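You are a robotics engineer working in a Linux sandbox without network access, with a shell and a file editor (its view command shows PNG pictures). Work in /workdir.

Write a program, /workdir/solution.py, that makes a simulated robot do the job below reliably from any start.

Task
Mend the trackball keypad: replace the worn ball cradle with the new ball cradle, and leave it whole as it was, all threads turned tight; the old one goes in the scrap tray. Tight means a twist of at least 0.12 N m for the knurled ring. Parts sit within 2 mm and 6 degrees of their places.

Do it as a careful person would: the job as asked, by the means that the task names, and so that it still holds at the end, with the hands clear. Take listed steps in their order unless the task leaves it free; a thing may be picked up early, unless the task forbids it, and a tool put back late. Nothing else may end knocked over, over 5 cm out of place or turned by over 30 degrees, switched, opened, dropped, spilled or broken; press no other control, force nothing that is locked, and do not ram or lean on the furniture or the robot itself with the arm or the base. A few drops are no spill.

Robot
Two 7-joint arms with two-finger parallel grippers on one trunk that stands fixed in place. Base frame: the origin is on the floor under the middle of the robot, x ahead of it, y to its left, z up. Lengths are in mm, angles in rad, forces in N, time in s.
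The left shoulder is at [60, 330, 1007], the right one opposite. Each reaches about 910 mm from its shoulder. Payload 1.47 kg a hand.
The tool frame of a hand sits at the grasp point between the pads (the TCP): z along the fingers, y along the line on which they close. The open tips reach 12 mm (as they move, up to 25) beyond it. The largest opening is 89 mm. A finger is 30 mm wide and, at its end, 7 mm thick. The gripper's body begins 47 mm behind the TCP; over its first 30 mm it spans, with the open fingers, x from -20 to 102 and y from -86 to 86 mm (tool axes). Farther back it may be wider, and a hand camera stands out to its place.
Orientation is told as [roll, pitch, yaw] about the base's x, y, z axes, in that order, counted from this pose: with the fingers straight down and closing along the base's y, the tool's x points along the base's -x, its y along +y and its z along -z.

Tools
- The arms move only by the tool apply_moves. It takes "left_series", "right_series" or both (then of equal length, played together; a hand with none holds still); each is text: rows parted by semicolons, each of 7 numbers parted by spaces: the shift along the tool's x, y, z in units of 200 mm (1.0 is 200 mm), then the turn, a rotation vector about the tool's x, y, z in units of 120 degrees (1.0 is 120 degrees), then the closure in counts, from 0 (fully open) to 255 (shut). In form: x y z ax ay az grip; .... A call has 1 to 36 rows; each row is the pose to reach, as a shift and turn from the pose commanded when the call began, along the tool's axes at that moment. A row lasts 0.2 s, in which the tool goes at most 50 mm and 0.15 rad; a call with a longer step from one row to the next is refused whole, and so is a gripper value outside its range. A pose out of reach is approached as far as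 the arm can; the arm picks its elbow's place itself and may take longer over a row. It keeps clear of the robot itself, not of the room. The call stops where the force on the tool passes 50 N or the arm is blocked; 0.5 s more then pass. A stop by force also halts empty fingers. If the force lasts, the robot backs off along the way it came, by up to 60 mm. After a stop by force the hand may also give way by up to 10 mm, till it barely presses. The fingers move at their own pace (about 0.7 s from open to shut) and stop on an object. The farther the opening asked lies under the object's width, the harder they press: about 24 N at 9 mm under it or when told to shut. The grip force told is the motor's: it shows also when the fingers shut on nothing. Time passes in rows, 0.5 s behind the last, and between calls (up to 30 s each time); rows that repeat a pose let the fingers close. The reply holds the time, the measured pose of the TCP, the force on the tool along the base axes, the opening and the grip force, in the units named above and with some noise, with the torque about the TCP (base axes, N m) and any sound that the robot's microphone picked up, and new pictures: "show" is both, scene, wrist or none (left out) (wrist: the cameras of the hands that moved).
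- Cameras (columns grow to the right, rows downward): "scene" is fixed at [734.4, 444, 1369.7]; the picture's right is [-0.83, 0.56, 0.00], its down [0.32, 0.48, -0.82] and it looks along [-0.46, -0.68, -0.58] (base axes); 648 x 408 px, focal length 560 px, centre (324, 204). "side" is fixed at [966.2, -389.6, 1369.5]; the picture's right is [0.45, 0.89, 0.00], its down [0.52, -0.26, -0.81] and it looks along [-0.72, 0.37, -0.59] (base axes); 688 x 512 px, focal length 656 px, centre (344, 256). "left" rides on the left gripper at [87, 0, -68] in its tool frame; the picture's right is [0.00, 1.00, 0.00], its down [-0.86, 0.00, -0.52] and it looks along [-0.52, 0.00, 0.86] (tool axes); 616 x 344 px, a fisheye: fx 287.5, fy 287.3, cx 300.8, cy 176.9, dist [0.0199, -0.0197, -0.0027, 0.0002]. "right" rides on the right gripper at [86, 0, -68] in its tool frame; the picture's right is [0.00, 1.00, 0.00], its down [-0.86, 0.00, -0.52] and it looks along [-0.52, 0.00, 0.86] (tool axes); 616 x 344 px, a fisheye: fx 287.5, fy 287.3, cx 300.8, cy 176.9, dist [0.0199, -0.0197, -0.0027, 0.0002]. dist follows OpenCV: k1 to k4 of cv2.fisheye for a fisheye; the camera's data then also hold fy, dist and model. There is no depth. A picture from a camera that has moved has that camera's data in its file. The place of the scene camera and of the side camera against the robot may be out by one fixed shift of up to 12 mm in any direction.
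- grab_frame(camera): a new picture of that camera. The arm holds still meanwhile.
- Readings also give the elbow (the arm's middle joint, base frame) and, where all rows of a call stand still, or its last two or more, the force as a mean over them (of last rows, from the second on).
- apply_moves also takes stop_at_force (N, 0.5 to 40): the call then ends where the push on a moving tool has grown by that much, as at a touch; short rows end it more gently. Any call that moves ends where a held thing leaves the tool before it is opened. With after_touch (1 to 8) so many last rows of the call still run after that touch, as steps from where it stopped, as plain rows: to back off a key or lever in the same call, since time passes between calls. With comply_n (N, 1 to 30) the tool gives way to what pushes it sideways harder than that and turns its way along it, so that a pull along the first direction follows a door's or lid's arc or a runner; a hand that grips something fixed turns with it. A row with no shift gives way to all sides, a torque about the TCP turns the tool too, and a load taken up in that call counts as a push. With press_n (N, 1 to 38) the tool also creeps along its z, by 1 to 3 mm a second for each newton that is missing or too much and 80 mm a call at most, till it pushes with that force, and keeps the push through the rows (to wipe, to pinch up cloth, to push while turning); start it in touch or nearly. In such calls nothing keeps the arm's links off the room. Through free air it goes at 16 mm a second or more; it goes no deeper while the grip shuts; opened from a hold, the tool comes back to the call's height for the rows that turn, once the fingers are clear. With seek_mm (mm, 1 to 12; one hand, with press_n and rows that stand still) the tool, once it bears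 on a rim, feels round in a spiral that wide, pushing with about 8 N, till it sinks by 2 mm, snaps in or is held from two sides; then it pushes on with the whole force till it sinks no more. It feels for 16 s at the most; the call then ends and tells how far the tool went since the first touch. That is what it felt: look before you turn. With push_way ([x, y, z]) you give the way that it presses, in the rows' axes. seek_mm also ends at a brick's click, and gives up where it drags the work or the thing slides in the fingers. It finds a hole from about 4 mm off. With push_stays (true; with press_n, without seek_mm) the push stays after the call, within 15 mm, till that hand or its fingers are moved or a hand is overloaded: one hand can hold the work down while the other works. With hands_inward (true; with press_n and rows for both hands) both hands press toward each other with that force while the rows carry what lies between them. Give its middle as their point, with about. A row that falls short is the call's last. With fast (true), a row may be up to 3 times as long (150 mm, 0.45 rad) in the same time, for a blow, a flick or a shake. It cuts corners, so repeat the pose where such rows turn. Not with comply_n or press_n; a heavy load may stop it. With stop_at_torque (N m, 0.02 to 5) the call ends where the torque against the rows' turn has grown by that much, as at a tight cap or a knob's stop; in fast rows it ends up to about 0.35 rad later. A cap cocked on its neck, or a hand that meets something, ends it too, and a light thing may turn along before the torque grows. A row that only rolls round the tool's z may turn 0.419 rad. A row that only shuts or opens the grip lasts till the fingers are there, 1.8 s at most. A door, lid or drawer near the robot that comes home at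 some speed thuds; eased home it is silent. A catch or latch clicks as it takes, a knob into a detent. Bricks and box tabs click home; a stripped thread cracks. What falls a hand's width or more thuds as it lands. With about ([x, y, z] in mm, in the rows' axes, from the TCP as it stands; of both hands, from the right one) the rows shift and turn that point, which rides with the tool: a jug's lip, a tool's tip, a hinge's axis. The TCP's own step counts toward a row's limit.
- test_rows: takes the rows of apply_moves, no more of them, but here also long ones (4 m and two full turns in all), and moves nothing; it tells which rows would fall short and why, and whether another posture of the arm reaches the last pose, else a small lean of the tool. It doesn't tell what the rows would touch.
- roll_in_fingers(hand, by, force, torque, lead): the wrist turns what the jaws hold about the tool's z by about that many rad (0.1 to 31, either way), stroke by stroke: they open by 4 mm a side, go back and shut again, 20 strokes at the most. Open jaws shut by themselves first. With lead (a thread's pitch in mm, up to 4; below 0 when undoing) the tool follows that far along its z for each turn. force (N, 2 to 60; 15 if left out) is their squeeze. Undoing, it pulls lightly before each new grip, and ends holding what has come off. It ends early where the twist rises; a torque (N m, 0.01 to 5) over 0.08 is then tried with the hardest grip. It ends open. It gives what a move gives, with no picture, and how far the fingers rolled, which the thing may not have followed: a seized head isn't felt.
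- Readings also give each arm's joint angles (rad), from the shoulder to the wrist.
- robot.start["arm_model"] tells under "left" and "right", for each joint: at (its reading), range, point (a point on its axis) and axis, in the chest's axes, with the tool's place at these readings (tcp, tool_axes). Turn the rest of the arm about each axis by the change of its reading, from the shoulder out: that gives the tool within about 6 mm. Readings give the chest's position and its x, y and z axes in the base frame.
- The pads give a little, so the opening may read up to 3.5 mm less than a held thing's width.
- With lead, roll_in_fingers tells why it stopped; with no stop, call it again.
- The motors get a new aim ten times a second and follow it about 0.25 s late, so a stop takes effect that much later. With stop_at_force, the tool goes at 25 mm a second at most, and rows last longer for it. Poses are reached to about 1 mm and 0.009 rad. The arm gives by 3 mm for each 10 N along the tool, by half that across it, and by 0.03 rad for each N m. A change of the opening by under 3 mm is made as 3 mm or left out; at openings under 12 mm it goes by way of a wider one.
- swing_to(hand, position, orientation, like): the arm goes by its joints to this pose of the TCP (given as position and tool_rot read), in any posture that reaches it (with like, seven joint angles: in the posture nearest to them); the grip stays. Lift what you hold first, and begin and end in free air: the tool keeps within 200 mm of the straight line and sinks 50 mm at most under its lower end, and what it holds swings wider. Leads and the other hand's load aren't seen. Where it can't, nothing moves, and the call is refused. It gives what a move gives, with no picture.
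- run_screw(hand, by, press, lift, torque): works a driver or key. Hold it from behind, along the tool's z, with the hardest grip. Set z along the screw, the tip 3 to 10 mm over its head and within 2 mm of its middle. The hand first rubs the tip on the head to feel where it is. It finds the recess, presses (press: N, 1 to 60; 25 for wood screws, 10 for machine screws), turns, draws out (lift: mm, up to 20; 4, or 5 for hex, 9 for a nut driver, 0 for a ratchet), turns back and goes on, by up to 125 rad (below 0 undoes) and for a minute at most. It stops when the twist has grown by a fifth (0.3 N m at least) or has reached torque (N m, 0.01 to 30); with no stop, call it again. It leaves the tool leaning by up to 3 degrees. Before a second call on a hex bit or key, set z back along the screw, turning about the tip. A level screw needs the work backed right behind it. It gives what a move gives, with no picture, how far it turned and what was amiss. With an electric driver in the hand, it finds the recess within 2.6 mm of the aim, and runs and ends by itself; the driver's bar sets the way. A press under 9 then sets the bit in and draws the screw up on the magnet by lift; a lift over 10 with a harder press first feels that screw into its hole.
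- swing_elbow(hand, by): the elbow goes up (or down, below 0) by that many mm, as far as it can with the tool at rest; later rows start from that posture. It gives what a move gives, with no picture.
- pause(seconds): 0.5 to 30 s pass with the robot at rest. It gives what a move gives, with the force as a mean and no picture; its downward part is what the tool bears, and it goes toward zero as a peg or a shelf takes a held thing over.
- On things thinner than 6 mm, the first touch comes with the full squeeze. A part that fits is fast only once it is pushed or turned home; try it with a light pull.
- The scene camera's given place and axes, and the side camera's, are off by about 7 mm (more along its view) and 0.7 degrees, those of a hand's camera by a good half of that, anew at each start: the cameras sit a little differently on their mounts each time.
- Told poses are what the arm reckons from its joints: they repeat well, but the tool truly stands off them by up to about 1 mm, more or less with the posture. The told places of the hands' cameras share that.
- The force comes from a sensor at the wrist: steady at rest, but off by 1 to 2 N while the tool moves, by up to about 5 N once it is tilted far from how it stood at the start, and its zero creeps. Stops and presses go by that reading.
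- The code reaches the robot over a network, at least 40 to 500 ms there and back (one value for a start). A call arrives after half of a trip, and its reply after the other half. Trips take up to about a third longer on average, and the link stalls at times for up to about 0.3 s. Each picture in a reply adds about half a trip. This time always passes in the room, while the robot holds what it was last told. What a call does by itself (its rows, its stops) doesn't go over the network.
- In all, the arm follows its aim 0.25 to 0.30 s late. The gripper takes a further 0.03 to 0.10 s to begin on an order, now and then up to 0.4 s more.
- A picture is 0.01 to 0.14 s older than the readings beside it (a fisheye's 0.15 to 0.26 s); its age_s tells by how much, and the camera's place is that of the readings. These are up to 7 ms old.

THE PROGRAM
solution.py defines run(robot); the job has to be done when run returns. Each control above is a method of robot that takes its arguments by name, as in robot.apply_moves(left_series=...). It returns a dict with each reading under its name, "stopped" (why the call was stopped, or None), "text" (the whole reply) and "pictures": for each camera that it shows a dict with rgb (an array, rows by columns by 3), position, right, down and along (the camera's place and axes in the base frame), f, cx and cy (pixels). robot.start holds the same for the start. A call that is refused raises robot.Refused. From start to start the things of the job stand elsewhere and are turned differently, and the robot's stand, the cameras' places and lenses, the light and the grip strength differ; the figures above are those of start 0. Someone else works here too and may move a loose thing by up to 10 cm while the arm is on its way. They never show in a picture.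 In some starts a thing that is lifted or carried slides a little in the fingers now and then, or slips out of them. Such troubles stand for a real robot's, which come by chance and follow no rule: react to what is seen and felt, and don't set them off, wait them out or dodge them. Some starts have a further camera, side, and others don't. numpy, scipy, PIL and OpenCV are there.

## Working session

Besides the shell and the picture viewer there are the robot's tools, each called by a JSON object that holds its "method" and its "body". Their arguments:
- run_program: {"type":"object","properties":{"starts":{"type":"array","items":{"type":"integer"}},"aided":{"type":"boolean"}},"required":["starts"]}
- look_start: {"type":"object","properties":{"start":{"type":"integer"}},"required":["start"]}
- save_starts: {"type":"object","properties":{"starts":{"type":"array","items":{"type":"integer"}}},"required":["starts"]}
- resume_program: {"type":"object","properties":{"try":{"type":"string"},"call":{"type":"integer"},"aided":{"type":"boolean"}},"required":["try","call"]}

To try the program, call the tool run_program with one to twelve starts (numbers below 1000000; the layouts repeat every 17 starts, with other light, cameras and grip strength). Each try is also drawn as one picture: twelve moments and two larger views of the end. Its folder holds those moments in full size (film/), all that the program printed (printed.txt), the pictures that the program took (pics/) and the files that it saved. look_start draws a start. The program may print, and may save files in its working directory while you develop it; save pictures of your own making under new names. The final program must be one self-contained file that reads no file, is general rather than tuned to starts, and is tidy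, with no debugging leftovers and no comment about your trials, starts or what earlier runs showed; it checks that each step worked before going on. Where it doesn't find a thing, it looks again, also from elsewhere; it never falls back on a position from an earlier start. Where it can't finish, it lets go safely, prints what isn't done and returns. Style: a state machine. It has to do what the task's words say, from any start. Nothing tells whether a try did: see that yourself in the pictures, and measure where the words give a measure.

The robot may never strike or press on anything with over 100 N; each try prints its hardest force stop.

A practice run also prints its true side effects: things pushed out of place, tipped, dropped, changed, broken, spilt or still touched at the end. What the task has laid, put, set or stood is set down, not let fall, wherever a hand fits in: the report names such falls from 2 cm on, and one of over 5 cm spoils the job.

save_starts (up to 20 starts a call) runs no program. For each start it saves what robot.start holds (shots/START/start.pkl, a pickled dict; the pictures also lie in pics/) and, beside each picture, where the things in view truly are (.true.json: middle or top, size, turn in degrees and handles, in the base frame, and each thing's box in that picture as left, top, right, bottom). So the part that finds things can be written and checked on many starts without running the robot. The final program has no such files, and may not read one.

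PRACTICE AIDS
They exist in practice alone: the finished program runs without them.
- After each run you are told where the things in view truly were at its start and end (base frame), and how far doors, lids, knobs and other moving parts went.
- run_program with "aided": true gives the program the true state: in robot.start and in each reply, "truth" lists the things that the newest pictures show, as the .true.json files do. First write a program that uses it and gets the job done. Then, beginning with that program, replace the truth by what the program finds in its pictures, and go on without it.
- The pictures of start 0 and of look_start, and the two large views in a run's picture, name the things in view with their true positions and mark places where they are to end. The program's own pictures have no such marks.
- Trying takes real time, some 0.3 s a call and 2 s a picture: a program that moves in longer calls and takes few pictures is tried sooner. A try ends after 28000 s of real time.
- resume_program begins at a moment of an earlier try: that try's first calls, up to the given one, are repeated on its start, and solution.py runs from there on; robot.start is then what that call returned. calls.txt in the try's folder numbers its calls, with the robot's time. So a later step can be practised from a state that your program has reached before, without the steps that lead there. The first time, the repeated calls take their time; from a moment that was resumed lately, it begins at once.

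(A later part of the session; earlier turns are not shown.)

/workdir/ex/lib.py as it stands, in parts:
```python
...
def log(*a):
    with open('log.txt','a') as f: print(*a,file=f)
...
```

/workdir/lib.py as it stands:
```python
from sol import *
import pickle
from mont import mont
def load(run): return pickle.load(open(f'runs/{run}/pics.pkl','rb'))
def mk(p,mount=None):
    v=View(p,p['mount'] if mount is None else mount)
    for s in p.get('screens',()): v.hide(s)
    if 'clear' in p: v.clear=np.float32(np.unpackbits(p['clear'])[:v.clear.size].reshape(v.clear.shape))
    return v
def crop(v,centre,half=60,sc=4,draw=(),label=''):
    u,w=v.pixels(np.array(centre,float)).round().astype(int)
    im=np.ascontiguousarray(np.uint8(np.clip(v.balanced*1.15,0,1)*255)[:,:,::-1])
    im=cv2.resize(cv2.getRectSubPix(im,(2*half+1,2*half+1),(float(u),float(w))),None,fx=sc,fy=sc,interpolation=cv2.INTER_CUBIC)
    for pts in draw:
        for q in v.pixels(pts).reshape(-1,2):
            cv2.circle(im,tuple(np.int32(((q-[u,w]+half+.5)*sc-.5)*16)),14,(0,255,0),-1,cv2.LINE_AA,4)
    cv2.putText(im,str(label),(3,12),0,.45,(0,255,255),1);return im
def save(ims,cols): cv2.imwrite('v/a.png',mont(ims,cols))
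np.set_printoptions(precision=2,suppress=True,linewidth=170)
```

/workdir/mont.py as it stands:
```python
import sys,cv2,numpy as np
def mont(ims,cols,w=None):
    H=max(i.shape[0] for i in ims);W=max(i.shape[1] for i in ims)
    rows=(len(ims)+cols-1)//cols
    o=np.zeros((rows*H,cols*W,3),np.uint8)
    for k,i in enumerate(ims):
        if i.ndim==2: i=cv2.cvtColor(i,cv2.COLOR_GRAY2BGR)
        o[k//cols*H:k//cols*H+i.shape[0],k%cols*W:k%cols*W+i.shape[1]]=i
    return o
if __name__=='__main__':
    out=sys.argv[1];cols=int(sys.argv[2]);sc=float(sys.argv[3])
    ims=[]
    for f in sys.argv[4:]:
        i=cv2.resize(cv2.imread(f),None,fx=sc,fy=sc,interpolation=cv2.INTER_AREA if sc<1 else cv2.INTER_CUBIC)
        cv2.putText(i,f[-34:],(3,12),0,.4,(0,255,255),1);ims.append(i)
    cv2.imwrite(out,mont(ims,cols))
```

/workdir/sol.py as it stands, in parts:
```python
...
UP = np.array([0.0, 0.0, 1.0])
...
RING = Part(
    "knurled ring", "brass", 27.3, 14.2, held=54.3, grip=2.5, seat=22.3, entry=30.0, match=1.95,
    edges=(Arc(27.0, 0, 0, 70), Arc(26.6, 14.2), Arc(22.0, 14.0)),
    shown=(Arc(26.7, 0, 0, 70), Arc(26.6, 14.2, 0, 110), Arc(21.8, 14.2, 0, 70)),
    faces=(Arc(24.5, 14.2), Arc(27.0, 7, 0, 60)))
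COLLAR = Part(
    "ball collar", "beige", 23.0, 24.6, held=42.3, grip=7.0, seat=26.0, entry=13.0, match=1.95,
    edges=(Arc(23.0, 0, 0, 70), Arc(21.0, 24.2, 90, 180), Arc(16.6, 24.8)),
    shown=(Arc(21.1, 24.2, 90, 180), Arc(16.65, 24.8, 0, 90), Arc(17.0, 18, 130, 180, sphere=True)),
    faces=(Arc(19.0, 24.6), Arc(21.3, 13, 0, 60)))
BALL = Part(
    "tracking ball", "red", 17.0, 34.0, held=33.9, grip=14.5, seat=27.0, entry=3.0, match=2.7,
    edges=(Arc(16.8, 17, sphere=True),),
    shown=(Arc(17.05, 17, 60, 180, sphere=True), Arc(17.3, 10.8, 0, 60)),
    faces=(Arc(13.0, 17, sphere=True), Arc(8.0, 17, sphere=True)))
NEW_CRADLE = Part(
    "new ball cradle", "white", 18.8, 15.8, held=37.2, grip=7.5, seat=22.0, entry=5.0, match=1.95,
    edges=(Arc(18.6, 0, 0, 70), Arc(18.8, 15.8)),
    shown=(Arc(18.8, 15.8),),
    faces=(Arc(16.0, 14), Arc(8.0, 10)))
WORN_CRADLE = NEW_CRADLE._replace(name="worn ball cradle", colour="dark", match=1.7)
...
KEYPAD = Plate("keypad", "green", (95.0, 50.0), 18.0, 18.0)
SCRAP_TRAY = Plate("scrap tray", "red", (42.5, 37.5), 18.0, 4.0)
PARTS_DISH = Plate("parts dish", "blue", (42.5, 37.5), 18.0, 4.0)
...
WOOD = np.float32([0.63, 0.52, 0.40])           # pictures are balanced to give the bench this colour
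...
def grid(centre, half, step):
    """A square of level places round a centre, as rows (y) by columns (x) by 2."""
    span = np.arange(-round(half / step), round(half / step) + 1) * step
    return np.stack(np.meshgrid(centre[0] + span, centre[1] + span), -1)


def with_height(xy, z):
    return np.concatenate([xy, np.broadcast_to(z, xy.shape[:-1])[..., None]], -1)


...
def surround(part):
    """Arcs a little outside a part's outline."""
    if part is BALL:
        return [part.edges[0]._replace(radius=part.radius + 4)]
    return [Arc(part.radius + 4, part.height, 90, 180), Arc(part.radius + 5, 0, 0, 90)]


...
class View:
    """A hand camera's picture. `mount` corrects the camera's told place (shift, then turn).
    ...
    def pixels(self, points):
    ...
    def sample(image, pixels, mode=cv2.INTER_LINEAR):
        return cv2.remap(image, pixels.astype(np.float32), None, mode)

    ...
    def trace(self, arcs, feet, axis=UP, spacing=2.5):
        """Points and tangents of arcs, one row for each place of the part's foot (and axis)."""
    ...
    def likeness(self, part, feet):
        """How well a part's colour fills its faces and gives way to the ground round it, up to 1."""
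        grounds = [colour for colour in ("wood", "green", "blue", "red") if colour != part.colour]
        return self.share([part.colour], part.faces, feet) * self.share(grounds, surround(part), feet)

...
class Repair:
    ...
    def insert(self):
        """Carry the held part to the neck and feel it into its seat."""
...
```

View /tmp/m.png

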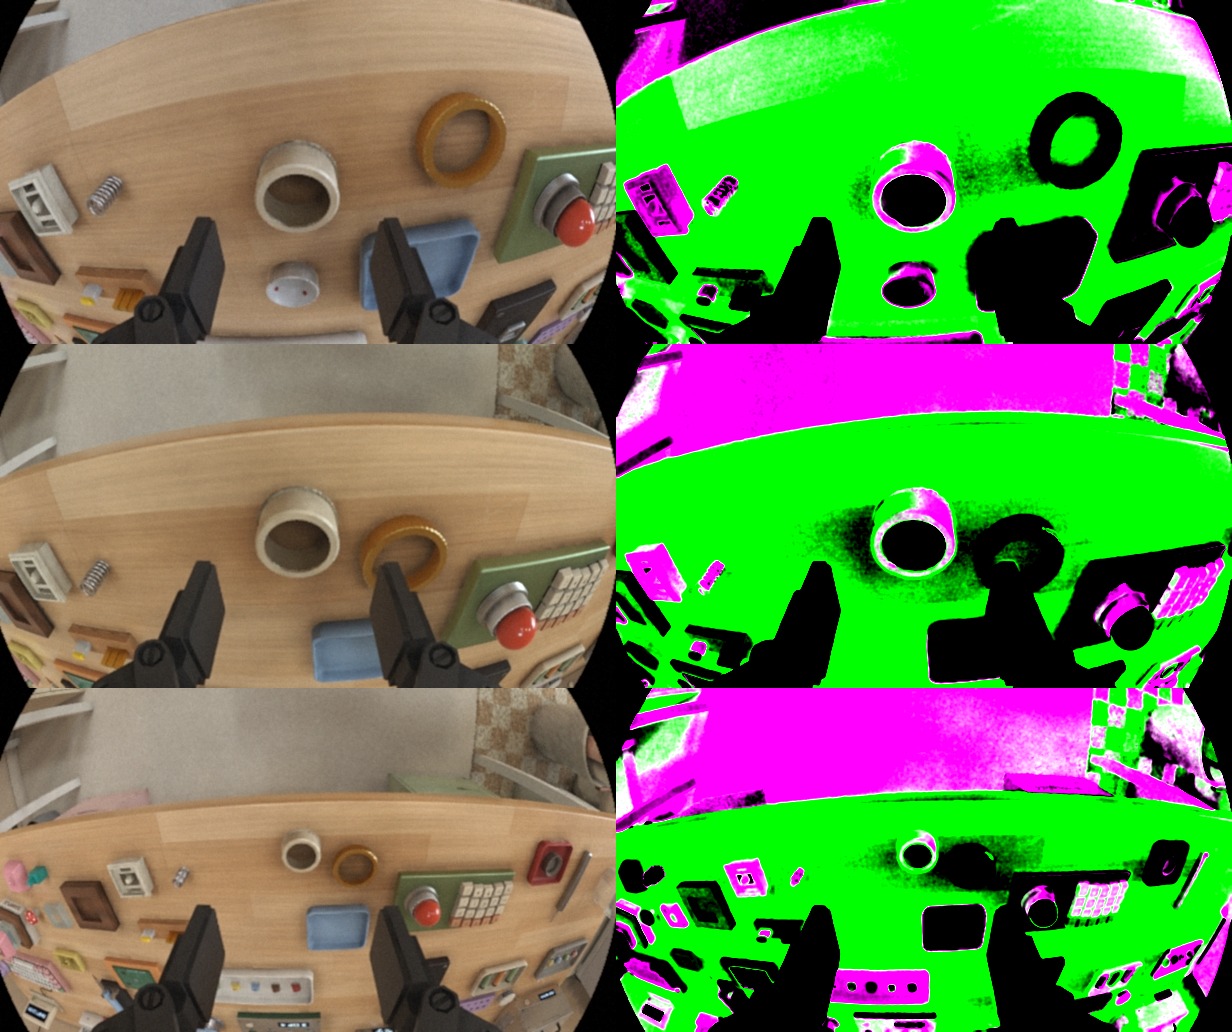

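```bash
cd /workdir && ls runs/*/pics.pkl | wc -l; du -sh runs; ls *.py; cat > /tmp/g.py <<'E'
import sys; sys.path.insert(0,'/workdir')
import os; os.chdir('/workdir')
from lib import *
import glob
def ref(p):
    rgb=np.asarray(p['rgb'],np.float32)/255
    h,s,v=cv2.split(cv2.cvtColor(rgb,cv2.COLOR_RGB2HSV))
    w=(h>10)&(h<55)&(s>.22)&(s<.6)&(v>.25)
    return np.median(rgb[w],axis=0)
for f in sorted(glob.glob('runs/0[23]*/pics.pkl'))[-45:]:
    P=[p for p in pickle.load(open(f,'rb')) if p['cam']=='right']
    if len(P)<25: continue
    R=np.array([ref(p) for p in P]); S=1-R[:,2]/R[:,0]
    print(f[5:-9],len(P),'V',np.percentile(R[:,0],[0,25,50,75,100]).round(2),'S',np.percentile(S,[0,25,50,75,100]).round(2),'first',S[:4].round(2))
E
python3 /tmp/g.py
```

```text
96
6.5G	runs
crop.py
e1.py
ed.py
geo.py
ins.py
lib.py
mont.py
show.py
sol.py
solution.py
solution_final1.py
summ.py
t1.py
t10.py
t11.py
t12.py
t13.py
t14.py
t15.py
t16.py
t17.py
t18.py
t19.py
t2.py
t20.py
t21.py
t22.py
t23.py
t24.py
t25.py
t26.py
t27.py
t28.py
t29.py
t3.py
t30.py
t31.py
t32.py
t33.py
t34.py
t35.py
t4.py
t5.py
t6.py
t7.py
t8.py
t9.py
022_start38 85 V [0.54 0.58 0.6  0.61 0.68] S [0.36 0.38 0.39 0.39 0.41] first [0.38 0.37 0.36 0.37]
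022_start39 77 V [0.51 0.55 0.57 0.59 0.64] S [0.34 0.36 0.36 0.37 0.38] first [0.35 0.35 0.35 0.35]
023_start35 81 V [0.54 0.61 0.63 0.66 0.74] S [0.32 0.33 0.33 0.34 0.35] first [0.32 0.34 0.34 0.33]
023_start37 119 V [0.53 0.57 0.6  0.62 0.68] S [0.37 0.4  0.4  0.41 0.43] first [0.37 0.39 0.38 0.39]
023_start40 87 V [0.58 0.64 0.66 0.68 0.75] S [0.36 0.39 0.4  0.41 0.43] first [0.36 0.36 0.38 0.38]
023_start41 79 V [0.58 0.65 0.67 0.7  0.78] S [0.4  0.43 0.44 0.45 0.47] first [0.4  0.4  0.41 0.4 ]
023_start42 81 V [0.53 0.57 0.59 0.61 0.7 ] S [0.37 0.4  0.4  0.41 0.44] first [0.39 0.39 0.39 0.39]
024_start32 56 V [0.64 0.66 0.68 0.71 0.76] S [0.32 0.33 0.33 0.34 0.35] first [0.33 0.33 0.33 0.33]
024_start35 60 V [0.58 0.63 0.65 0.67 0.72] S [0.32 0.33 0.33 0.34 0.35] first [0.32 0.32 0.34 0.33]
025_start37 97 V [0.53 0.58 0.6  0.62 0.69] S [0.38 0.39 0.4  0.4  0.43] first [0.38 0.39 0.38 0.38]
025_start41 82 V [0.61 0.65 0.67 0.69 0.76] S [0.39 0.42 0.44 0.45 0.47] first [0.4  0.39 0.4  0.4 ]
025_start43 78 V [0.45 0.49 0.51 0.53 0.58] S [0.38 0.4  0.4  0.41 0.42] first [0.4  0.4  0.4  0.41]
025_start44 120 V [0.51 0.58 0.59 0.62 0.72] S [0.35 0.38 0.39 0.4  0.42] first [0.37 0.38 0.38 0.38]
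026_start41 83 V [0.6  0.65 0.67 0.69 0.76] S [0.39 0.43 0.44 0.45 0.47] first [0.4  0.39 0.4  0.4 ]
027_start34 101 V [0.58 0.63 0.65 0.67 0.76] S [0.39 0.41 0.42 0.42 0.46] first [0.4  0.4  0.39 0.4 ]
027_start36 79 V [0.62 0.66 0.68 0.71 0.77] S [0.32 0.34 0.34 0.35 0.37] first [0.34 0.34 0.34 0.34]
028_start34 93 V [0.56 0.63 0.66 0.68 0.75] S [0.39 0.41 0.42 0.43 0.46] first [0.4  0.4  0.39 0.4 ]
029_start102 49 V [0.62 0.67 0.7  0.72 0.76] S [0.35 0.36 0.36 0.37 0.39] first [0.36 0.35 0.36 0.36]
029_start103 58 V [0.58 0.64 0.67 0.7  0.75] S [0.39 0.42 0.43 0.43 0.45] first [0.39 0.39 0.42 0.42]
029_start104 49 V [0.49 0.53 0.55 0.57 0.62] S [0.39 0.41 0.42 0.42 0.44] first [0.41 0.4  0.4  0.41]
029_start105 56 V [0.58 0.63 0.64 0.67 0.73] S [0.36 0.37 0.38 0.38 0.41] first [0.36 0.37 0.37 0.39]
029_start106 61 V [0.5  0.54 0.56 0.58 0.64] S [0.4  0.44 0.44 0.45 0.46] first [0.4  0.42 0.42 0.42]
029_start107 49 V [0.52 0.56 0.58 0.6  0.65] S [0.34 0.36 0.37 0.37 0.39] first [0.36 0.35 0.34 0.35]
029_start108 44 V [0.55 0.6  0.61 0.63 0.67] S [0.36 0.38 0.38 0.39 0.41] first [0.36 0.36 0.37 0.36]
029_start109 59 V [0.46 0.49 0.5  0.52 0.57] S [0.37 0.38 0.39 0.39 0.4 ] first [0.37 0.37 0.37 0.37]
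029_start110 49 V [0.54 0.57 0.6  0.62 0.67] S [0.36 0.37 0.37 0.38 0.4 ] first [0.37 0.36 0.37 0.37]
030_start102 49 V [0.62 0.66 0.69 0.71 0.76] S [0.35 0.36 0.36 0.37 0.4 ] first [0.37 0.35 0.36 0.36]
030_start107 53 V [0.53 0.56 0.58 0.61 0.64] S [0.34 0.36 0.37 0.37 0.38] first [0.35 0.34 0.35 0.35]
030_start111 49 V [0.52 0.54 0.56 0.58 0.62] S [0.33 0.34 0.35 0.36 0.38] first [0.35 0.35 0.35 0.35]
030_start112 49 V [0.51 0.56 0.58 0.61 0.65] S [0.29 0.32 0.33 0.34 0.34] first [0.32 0.33 0.33 0.33]
030_start113 49 V [0.58 0.62 0.65 0.67 0.71] S [0.36 0.38 0.39 0.39 0.41] first [0.37 0.36 0.36 0.36]
030_start114 50 V [0.58 0.63 0.65 0.67 0.73] S [0.37 0.39 0.4  0.41 0.44] first [0.39 0.39 0.39 0.39]
030_start115 49 V [0.59 0.67 0.69 0.71 0.76] S [0.37 0.4  0.41 0.42 0.43] first [0.37 0.39 0.39 0.39]
030_start116 46 V [0.47 0.51 0.53 0.54 0.56] S [0.35 0.36 0.36 0.37 0.38] first [0.35 0.36 0.36 0.35]
030_start117 46 V [0.48 0.53 0.54 0.56 0.57] S [0.38 0.39 0.4  0.4  0.42] first [0.38 0.39 0.39 0.39]
030_start118 50 V [0.54 0.58 0.61 0.62 0.66] S [0.38 0.39 0.4  0.4  0.44] first [0.39 0.39 0.39 0.39]
031_start52 83 V [0.49 0.54 0.55 0.58 0.64] S [0.4  0.41 0.42 0.42 0.44] first [0.4  0.42 0.42 0.42]
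031_start55 78 V [0.59 0.66 0.68 0.7  0.76] S [0.35 0.36 0.37 0.38 0.41] first [0.36 0.35 0.35 0.35]
031_start63 80 V [0.61 0.65 0.68 0.7  0.77] S [0.34 0.35 0.36 0.37 0.39] first [0.35 0.34 0.35 0.35]
032_start59 50 V [0.58 0.63 0.65 0.67 0.71] S [0.38 0.4  0.4  0.4  0.43] first [0.39 0.38 0.39 0.39]
032_start64 55 V [0.61 0.67 0.69 0.72 0.76] S [0.27 0.28 0.28 0.28 0.29] first [0.29 0.28 0.28 0.28]
032_start66 47 V [0.45 0.49 0.51 0.53 0.56] S [0.27 0.28 0.28 0.29 0.3 ] first [0.27 0.28 0.28 0.28]
```

```bash
cd /workdir && cat > /tmp/t207b.py <<'E'
import sys; sys.path.insert(0,'/workdir')
from sol import *
import json
np.set_printoptions(precision=3,suppress=True,linewidth=170)
def load(n):
    p=f'/workdir/runs/033_start207/pics/{n}_right'
    j=json.load(open(p+'.json')); j['rgb']=cv2.imread(p+'.png')[...,::-1]
    return View(j,np.zeros(6))
def sv(c): return '(V%.2f S%.2f H%.0f)'%(c[0],1-c[2]/c[0],60*(c[1]-c[2])/(c[0]-c[2]))
for n in ('019','035','063','153','174','222','321','325','329','332','335','436','455'):
    v=load(n); rgb=np.asarray(v.picture['rgb'],np.float32)/255
    h,s,val=cv2.split(cv2.cvtColor(rgb,cv2.COLOR_RGB2HSV))
    w=(h>10)&(h<55)&(s>.22)&(s<.6)&(val>.25)
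    out=[n,'ref',sv(np.median(rgb[w],axis=0)),int(w.mean()*100)]
    for c in ((560,-320),(620,-320),(560,-110),(490,-200),(690,-90)):
        px=v.pixels(with_height(grid(c,8,2),800.)); m=np.median(v.sample(rgb,px).reshape(-1,3),axis=0)
        out.append(sv(m) if m[0]>.25 and m[0]>m[2] else ' '*17)
    print(*out)
E
python3 /tmp/t207b.py
```

```text
019 ref (V0.51 S0.43 H28) 73 (V0.55 S0.48 H28) (V0.56 S0.48 H28) (V0.56 S0.48 H27) (V0.50 S0.22 H28) (V0.28 S0.37 H56)
035 ref (V0.51 S0.47 H28) 70 (V0.54 S0.46 H27) (V0.54 S0.47 H28) (V0.49 S0.51 H27)                   (V0.39 S0.59 H23)
063 ref (V0.54 S0.43 H28) 72 (V0.58 S0.48 H28) (V0.58 S0.48 H28) (V0.57 S0.49 H28) (V0.52 S0.23 H28) (V0.29 S0.39 H53)
153 ref (V0.53 S0.43 H28) 72 (V0.57 S0.48 H27) (V0.58 S0.48 H28) (V0.56 S0.49 H28) (V0.51 S0.23 H28) (V0.28 S0.39 H53)
174 ref (V0.50 S0.47 H28) 74 (V0.49 S0.50 H27) (V0.43 S0.53 H26) (V0.56 S0.47 H28)                   (V0.29 S0.38 H54)
222 ref (V0.51 S0.47 H27) 68                   (V0.50 S0.52 H27)                                     (V0.33 S0.34 H56)
321 ref (V0.54 S0.47 H27) 75 (V0.51 S0.52 H27) (V0.50 S0.51 H27) (V0.61 S0.47 H28)                   (V0.31 S0.38 H55)
325 ref (V0.56 S0.42 H26) 73 (V0.54 S0.51 H27)                   (V0.61 S0.49 H28) (V0.45 S0.30 H31) (V0.31 S0.37 H55)
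329 ref (V0.53 S0.40 H28) 69 (V0.57 S0.50 H27) (V0.59 S0.48 H28) (V0.56 S0.52 H27) (V0.53 S0.45 H23) (V0.27 S0.37 H52)
332 ref (V0.55 S0.40 H29) 70 (V0.60 S0.49 H27) (V0.61 S0.48 H28) (V0.61 S0.49 H27) (V0.57 S0.42 H31) (V0.53 S0.68 H12)
335 ref (V0.56 S0.42 H27) 72 (V0.54 S0.51 H27)                   (V0.61 S0.49 H28) (V0.45 S0.31 H30) (V0.31 S0.37 H54)
436 ref (V0.50 S0.43 H26) 72 (V0.48 S0.52 H27)                   (V0.55 S0.50 H28) (V0.40 S0.31 H30) (V0.28 S0.38 H54)
455 ref (V0.55 S0.45 H27) 75 (V0.55 S0.48 H28) (V0.55 S0.48 H28) (V0.55 S0.50 H28) (V0.46 S0.24 H29)                  
```

```bash
cd /workdir; ls -t t*.py | head -12; nproc; for f in t33.py t34.py t35.py; do echo "--- $f"; head -30 $f; done; grep -h "find_part" runs/041_start207/log.txt | head -5; grep -h -B2 -A2 "find_plate" runs/041_start207/log.txt | head -12 | cut -c1-150
```

```text
t31.py
t30.py
t35.py
t34.py
t33.py
t32.py
t29.py
t28.py
t27.py
t26.py
t25.py
t24.py
2
--- t33.py
from t26 import *
for r,i in (('020_start13',46),('020_start16',30)):
    P=load(r); test(r,range(i,i+3),'worn ball cradle')
# bare neck single views
for r in ['021_start28','021_start30','021_start31','021_start32','021_start33']:
    P=load(r)
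    for i,p in enumerate(P):
        T=p['truth']
        if 'worn ball cradle' not in T or p['part'] or not p['tag'].startswith('fetch'): continue
        k=T['trackball keypad']; n=at_height(np.array(k[0][:2])+turned(NECK_AT,np.radians(k[1])),800)
        if gap(p['point'],n)>10 or p['point'][2]>885 or gap(T['ball cradle'][0],n)<10: continue
        v=mk(p); bare=gap(T['worn ball cradle'][0],n)>10
        if not bare and gap(T['tracking ball'][0],n)<10: continue
        s,m,a=fit_pose([v],WORN_CRADLE,n+28*UP)
        print(r,i,'bare' if bare else 'worn','find',find_part(v,WORN_CRADLE,n,60,supp(T)),'pose %.2f'%s,(m-n).round(1),a.round(2),'| bare %.2f worn %.2f'%(fit_stack(v,[],n)[2],fit_stack(v,[WORN_CRADLE],n)[2]))
--- t34.py
from t26 import *
import re
for r in ('022_start34','022_start36','022_start38','022_start39'):
    P=load(r); pics=[]; n=0
    for l in open(f'runs/{r}/log.txt'):
        if l.startswith('   pic'): pics.append(int(l.split()[1]))
        if 'find_stray' in l:
            n+=1
            if n>9: break
            test(r,pics[-3:],'tracking ball' if 'tracking' in l else 'worn ball cradle')
P=load('022_start34')
for i,p in enumerate(P[:100]):
    if p['tag'].startswith('rescue') and p['point'][2]>1000:
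        v=mk(p); print(i,p['cam'],p['point'].round(),['%.2f@%s'%(f[0],f[1].round().astype(int)) for f in (fit_pose([v],BALL,m) for m in blobs([v],BALL,v.eye+[130,0,0],220,supp(p['truth']),4))])
--- t35.py
from lib import *
import glob,os
for r in sorted(os.path.basename(d) for d in glob.glob('runs/02[123]*')):
    P=load(r); pics=[]; calls=[]
    for l in open(f'runs/{r}/log.txt'):
        if l.startswith('   pic'): pics.append(int(l.split()[1]))
        if l.startswith('   calibrate'):
            idx=pics[-7:]; vs=[mk(P[i],np.zeros(6)) for i in idx]; T=P[idx[-1]]['truth']
            n=eval(l[l.index('['):l.index(']')+1]); n=np.array(n)
            st=[WORN_CRADLE,BALL,COLLAR,RING] if gap(T['knurled ring'][0],n)<15 else [WORN_CRADLE] if gap(T['worn ball cradle'][0],n)<15 else []
            arcs=stack_edges(st,18); m,f,mis=calibrate(vs,arcs,n); h=UP*np.mean([a.height for a in arcs])
            res=[]
            for v in vs:
                v.remount(m); g=fit_upright(v,arcs,f,2)[0]; res.append(np.abs(v.pixels(g+h)-v.pixels(f+h)).max())
            print(r,P[idx[0]]['cam'],'%.2f'%mis,np.round(res,1),'age',[round(P[i].get('age_s',0),2) for i in idx][:3])
   find_part new ball cradle [603.4, -89.1, 1101.5] 200 support -> [680.83, -290.57, 800.0]
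   find_part knurled ring [584.67, -176.08, 800.74] 130 support -> [584.14, -176.35, 800.74]
   find_part ball collar [600.74, -271.42, 800.74] 130 support -> [600.32, -272.34, 800.74]
   find_part tracking ball [683.63, -194.36, 804.74] 130 support -> [683.63, -194.44, 804.74]
   find_part worn ball cradle [586.46, 156.41, 804.74] 130 support -> [585.65, 156.7, 804.74]
      # 5 r [381.7, -51.2, 1032.6] [-0.002, -0.002, 0.462] F [0.1, -0.2, 0.2] Tz 0.0 w 88.8 J [0.1, -0.22, 0.56, 2.04, 0.12, 1.28, -2.99]  
   pic 0
   find_plate keypad [503.4, -90.0, 1100.5] 240 800.00 -> [686.9, -85.0, 3.07]
      # 8 r [558.7, -85.5, 1032.9] [0.0, 0.002, 0.204] F [-0.1, -0.1, 0.0] Tz 0.01 w 88.8 J [0.06, 0.3, 0.48, 1.51, -0.14, 1.37, -2.8]  
   pic 1
   find_plate scrap tray [672.9, -103.2, 1100.9] 240 800.00 -> [586.4, 145.8, 1.54]
      # 11 r [558.8, -85.6, 1032.8] [0.0, 0.002, 0.204] F [-0.1, -0.1, 0.0] Tz 0.01 w 88.8 J [0.06, 0.3, 0.48, 1.51, -0.14, 1.37, -2.8]  
   pic 2
   find_plate parts dish [672.8, -103.2, 1100.9] 240 800.00 -> [681.3, -199.7, 1.57]
      # 14 r [558.7, -69.6, 1033.2] [-0.002, 0.002, 0.23] F [-0.1, -0.1, -0.1] Tz 0.02 w 88.8 J [0.08, 0.33, 0.49, 1.47, -0.16, 1.39, -2.79]  
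   pic 3
--
```

```bash
cd /workdir; cat > t36.py <<'E'
from lib import *
import glob,re,os,json,sol
PARTS={p.name:p for p in (RING,COLLAR,BALL,NEW_CRADLE,WORN_CRADLE)}; PL={p.name:p for p in (KEYPAD,SCRAP_TRAY,PARTS_DISH)}
def cases():
    out=[]
    for d in sorted(glob.glob('runs/02[2-9]*')+glob.glob('runs/03[0-2]*')+glob.glob('runs/041*')):
        r=os.path.basename(d)
        if not os.path.exists(d+'/pics.pkl'): continue
        P=load(r); i=None
        for l in open(d+'/log.txt'):
            if l.startswith('   pic'): i=int(l.split()[1])
            m=re.match(r'   find_(part|plate) (.*?) \[.*-> (\[.*\])',l)
            if m and (m[2] in PARTS or m[2] in PL): out.append((r,i,m[2],np.array(eval(m[3])),{k:v for k,v in P[i].items() if k!='truth'}))
    for n in ('321','325','329','332','335','436'):
        p=f'/workdir/runs/033_start207/pics/{n}_right'
        j=json.load(open(p+'.json')); j['rgb']=cv2.imread(p+'.png')[...,::-1]; j['mount']=np.zeros(6)
        out.append(('207',n,'ball collar',np.array([553.5,-242.3,800]),j))
    return out
def balancer(share,q):
    def balanced(self):
        rgb = np.asarray(self.picture["rgb"], np.float32) / 255
        hue, saturation, value = cv2.split(cv2.cvtColor(rgb, cv2.COLOR_RGB2HSV))
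        wood = (hue > 10) & (hue < 55) & (saturation > 0.22) & (saturation < 0.6) & (value > 0.25)
        if wood.sum() < 2000: return rgb
        wood &= saturation > share*np.percentile(saturation[wood],q)
        return rgb * (WOOD / np.median(rgb[wood], axis=0))
    return balanced
if __name__=='__main__':
    C=cases(); pickle.dump(C,open('/tmp/cases.pkl','wb')); print(len(C))
E
python3 t36.py; cat > t37.py <<'E'
from t36 import *
C=pickle.load(open('/tmp/cases.pkl','rb'))
for share in (0,0.75,0.85):
    f=balancer(share,75); R={}
    for r,i,name,foot,p in C:
        if name not in PARTS: continue
        v=mk(p); v.__dict__['balanced']=f(v); part=PARTS[name]
        face=v.share([part.colour],part.faces,foot)[0]; t=v.likeness(part,foot)[0]
        R.setdefault((name,'far' if v.eye[2]>1040 else 'near'),[]).append((t,face,t/max(face,1e-3)))
        if r=='207': print(share,i,'%.2f %.2f'%(t,face),end=' | ')
    print()
    for k in sorted(R): a=np.array(R[k]); print(share,k,len(a),'tint',np.percentile(a[:,0],[0,2,10,50]),'face',np.percentile(a[:,1],[0,2,10,50]),'ground',np.percentile(a[:,2],[0,2,10,50]))
E
python3 t37.py
```

```text
1734
0 321 0.76 0.84 | 0 325 0.52 0.80 | 0 329 0.40 0.61 | 0 332 0.87 0.94 | 0 335 0.51 0.74 | 0 436 0.58 0.84 | 
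0 ('ball collar', 'far') 2 tint [0.4  0.41 0.45 0.64] face [0.61 0.62 0.64 0.77] ground [0.65 0.66 0.68 0.79]
0 ('ball collar', 'near') 163 tint [0.51 0.58 0.67 0.84] face [0.64 0.69 0.79 0.86] ground [0.65 0.75 0.82 0.99]
0 ('knurled ring', 'near') 206 tint [0.68 0.72 0.86 0.97] face [0.72 0.89 0.97 1.  ] ground [0.7  0.78 0.89 0.99]
0 ('new ball cradle', 'far') 50 tint [0.46 0.53 0.81 1.  ] face [0.74 0.78 0.99 1.  ] ground [0.51 0.58 0.83 1.  ]
0 ('new ball cradle', 'near') 139 tint [0.63 0.84 0.9  0.98] face [0.96 0.96 0.96 1.  ] ground [0.65 0.84 0.91 0.99]
0 ('tracking ball', 'near') 142 tint [0.8  0.89 0.95 0.98] face [0.96 0.96 0.96 1.  ] ground [0.81 0.9  0.95 1.  ]
0 ('worn ball cradle', 'near') 84 tint [0.86 0.87 0.89 0.98] face [0.86 0.87 0.89 0.98] ground [0.98 0.99 1.   1.  ]
0.75 321 0.83 0.86 | 0.75 325 0.85 0.89 | 0.75 329 0.81 0.88 | 0.75 332 0.97 0.97 | 0.75 335 0.86 0.89 | 0.75 436 0.82 0.89 | 
0.75 ('ball collar', 'far') 2 tint [0.81 0.81 0.82 0.89] face [0.88 0.88 0.89 0.93] ground [0.91 0.92 0.92 0.96]
0.75 ('ball collar', 'near') 163 tint [0.6  0.64 0.72 0.87] face [0.66 0.71 0.81 0.88] ground [0.76 0.78 0.85 1.  ]
0.75 ('knurled ring', 'near') 206 tint [0.63 0.71 0.87 0.97] face [0.66 0.87 0.97 0.99] ground [0.7  0.78 0.9  0.99]
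0.75 ('new ball cradle', 'far') 50 tint [0.45 0.46 0.81 1.  ] face [0.85 0.87 0.99 1.  ] ground [0.49 0.54 0.82 1.  ]
0.75 ('new ball cradle', 'near') 139 tint [0.63 0.87 0.93 0.99] face [0.96 0.96 0.97 1.  ] ground [0.64 0.87 0.94 1.  ]
0.75 ('tracking ball', 'near') 142 tint [0.86 0.91 0.95 0.98] face [0.96 0.96 0.96 1.  ] ground [0.87 0.91 0.95 1.  ]
0.75 ('worn ball cradle', 'near') 84 tint [0.85 0.87 0.9  0.98] face [0.85 0.87 0.9  0.99] ground [0.97 0.97 1.   1.  ]
0.85 321 0.88 0.89 | 0.85 325 0.86 0.89 | 0.85 329 0.81 0.88 | 0.85 332 0.95 0.95 | 0.85 335 0.87 0.89 | 0.85 436 0.86 0.90 | 
0.85 ('ball collar', 'far') 2 tint [0.81 0.81 0.82 0.88] face [0.88 0.89 0.89 0.92] ground [0.91 0.92 0.92 0.96]
0.85 ('ball collar', 'near') 163 tint [0.58 0.63 0.71 0.89] face [0.62 0.65 0.74 0.89] ground [0.78 0.8  0.87 1.  ]
0.85 ('knurled ring', 'near') 206 tint [0.59 0.72 0.84 0.98] face [0.62 0.84 0.97 0.99] ground [0.77 0.82 0.9  1.  ]
0.85 ('new ball cradle', 'far') 50 tint [0.44 0.46 0.81 1.  ] face [0.87 0.89 0.99 1.  ] ground [0.47 0.53 0.81 1.  ]
0.85 ('new ball cradle', 'near') 139 tint [0.64 0.91 0.96 1.  ] face [0.96 0.96 0.97 1.  ] ground [0.65 0.91 0.98 1.  ]
0.85 ('tracking ball', 'near') 142 tint [0.86 0.91 0.95 0.98] face [0.96 0.96 0.96 1.  ] ground [0.88 0.91 0.95 1.  ]
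0.85 ('worn ball cradle', 'near') 84 tint [0.82 0.84 0.87 0.98] face [0.84 0.86 0.89 0.98] ground [0.92 0.95 0.99 1.  ]
```

```bash
cd /workdir && cat > t38.py <<'E'
from t36 import *
C=pickle.load(open('/tmp/cases.pkl','rb')); f=balancer(0.75,75); L=[]
for r,i,name,foot,p in C:
    if name not in PARTS: continue
    v=mk(p); v.__dict__['balanced']=f(v); part=PARTS[name]
    face=v.share([part.colour],part.faces,foot)[0]; t=v.likeness(part,foot)[0]
    if t<0.72: 
        px=v.pixels(v.trace(part.faces[:1],foot)[0]); hs=[float(np.median(v.sample(ch,px))) for ch in v.hsv]
        px=v.pixels(v.trace(surround(part),foot)[0]); gs=[np.percentile(v.sample(ch,px),[10,90]).round(2) for ch in v.hsv]
        L.append((t,crop(v,foot+8*UP,60,2,[v.trace(surround(part),foot)[0]],'%s %s %.2f f%.2f'%(r[4:],i,t,face)),(r,i,name,round(t,2),round(face,2),np.round(hs,2),gs)))
L.sort(key=lambda x:x[0]); print(len(L)); [print(*x[2]) for x in L[:24]]; save([x[1] for x in L[:24]],6)
E
python3 t38.py
```

```text
31
030_start116 3 new ball cradle 0.45 0.92 [40.46  0.15  0.67] [array([37.21, 85.39]), array([0.15, 0.28]), array([0.36, 0.69])]
029_start108 4 new ball cradle 0.46 0.85 [38.1   0.19  0.58] [array([36.54, 80.64]), array([0.18, 0.28]), array([0.36, 0.61])]
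025_start37 3 new ball cradle 0.52 0.9 [37.1   0.17  0.62] [array([35.88, 84.  ]), array([0.17, 0.28]), array([0.35, 0.62])]
029_start105 3 new ball cradle 0.52 0.96 [35.89  0.18  0.6 ] [array([35.42, 82.35]), array([0.17, 0.27]), array([0.36, 0.61])]
032_start59 38 ball collar 0.6 0.79 [35.28  0.21  0.6 ] [array([27.42, 31.1 ]), array([0.33, 0.48]), array([0.26, 0.57])]
022_start39 19 ball collar 0.61 0.8 [38.69  0.14  0.66] [array([27.49, 32.73]), array([0.34, 0.47]), array([0.27, 0.64])]
032_start59 19 ball collar 0.62 0.81 [35.48  0.21  0.61] [array([27.03, 31.73]), array([0.31, 0.47]), array([0.24, 0.58])]
029_start105 28 new ball cradle 0.62 0.87 [35.78  0.19  0.6 ] [array([35.15, 80.89]), array([0.2 , 0.29]), array([0.35, 0.6 ])]
032_start59 36 ball collar 0.63 0.81 [34.06  0.21  0.6 ] [array([27.22, 31.26]), array([0.3 , 0.47]), array([0.25, 0.57])]
023_start35 42 new ball cradle 0.63 0.98 [39.82  0.08  0.52] [array([ 27.85, 214.29]), array([0.17, 0.43]), array([0.28, 0.52])]
025_start44 32 knurled ring 0.63 0.66 [37.19  0.56  0.55] [array([ 0.  , 33.61]), array([0.  , 0.37]), array([0.  , 0.67])]
023_start35 44 new ball cradle 0.64 0.98 [40.09  0.08  0.52] [array([ 28.04, 212.66]), array([0.16, 0.42]), array([0.28, 0.52])]
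022_start34 23 ball collar 0.66 0.66 [34.73  0.23  0.6 ] [array([28.11, 31.82]), array([0.23, 0.44]), array([0.18, 0.56])]
025_start43 54 ball collar 0.68 0.7 [36.81  0.1   0.66] [array([27.51, 32.32]), array([0.28, 0.45]), array([0.5 , 0.62])]
022_start38 19 ball collar 0.68 0.84 [36.7   0.19  0.65] [array([28.55, 33.28]), array([0.36, 0.45]), array([0.28, 0.63])]
022_start38 74 ball collar 0.68 0.85 [37.    0.18  0.64] [array([28.89, 33.02]), array([0.36, 0.45]), array([0.27, 0.62])]
022_start38 72 ball collar 0.68 0.85 [38.29  0.18  0.65] [array([29.37, 33.86]), array([0.36, 0.45]), array([0.27, 0.62])]
023_start40 43 knurled ring 0.68 0.83 [33.77  0.64  0.49] [array([27.89, 31.05]), array([0.11, 0.44]), array([0.45, 0.59])]
029_start110 15 knurled ring 0.68 0.97 [32.37  0.66  0.44] [array([27.15, 29.83]), array([0.4 , 0.48]), array([0.31, 0.51])]
028_start34 32 ball collar 0.69 0.69 [33.9   0.26  0.6 ] [array([27.94, 31.37]), array([0.41, 0.44]), array([0.45, 0.58])]
025_start43 56 ball collar 0.69 0.73 [40.58  0.11  0.66] [array([27.54, 32.79]), array([0.29, 0.45]), array([0.5 , 0.62])]
025_start41 55 ball collar 0.7 0.87 [36.45  0.22  0.6 ] [array([28.02, 32.93]), array([0.37, 0.69]), array([0.42, 0.59])]
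025_start37 38 knurled ring 0.71 0.85 [35.68  0.6   0.5 ] [array([27.23, 29.45]), array([0.19, 0.41]), array([0.43, 0.56])]
028_start34 74 ball collar 0.71 0.71 [34.67  0.25  0.6 ] [array([28.83, 31.53]), array([0.41, 0.44]), array([0.44, 0.59])]
```

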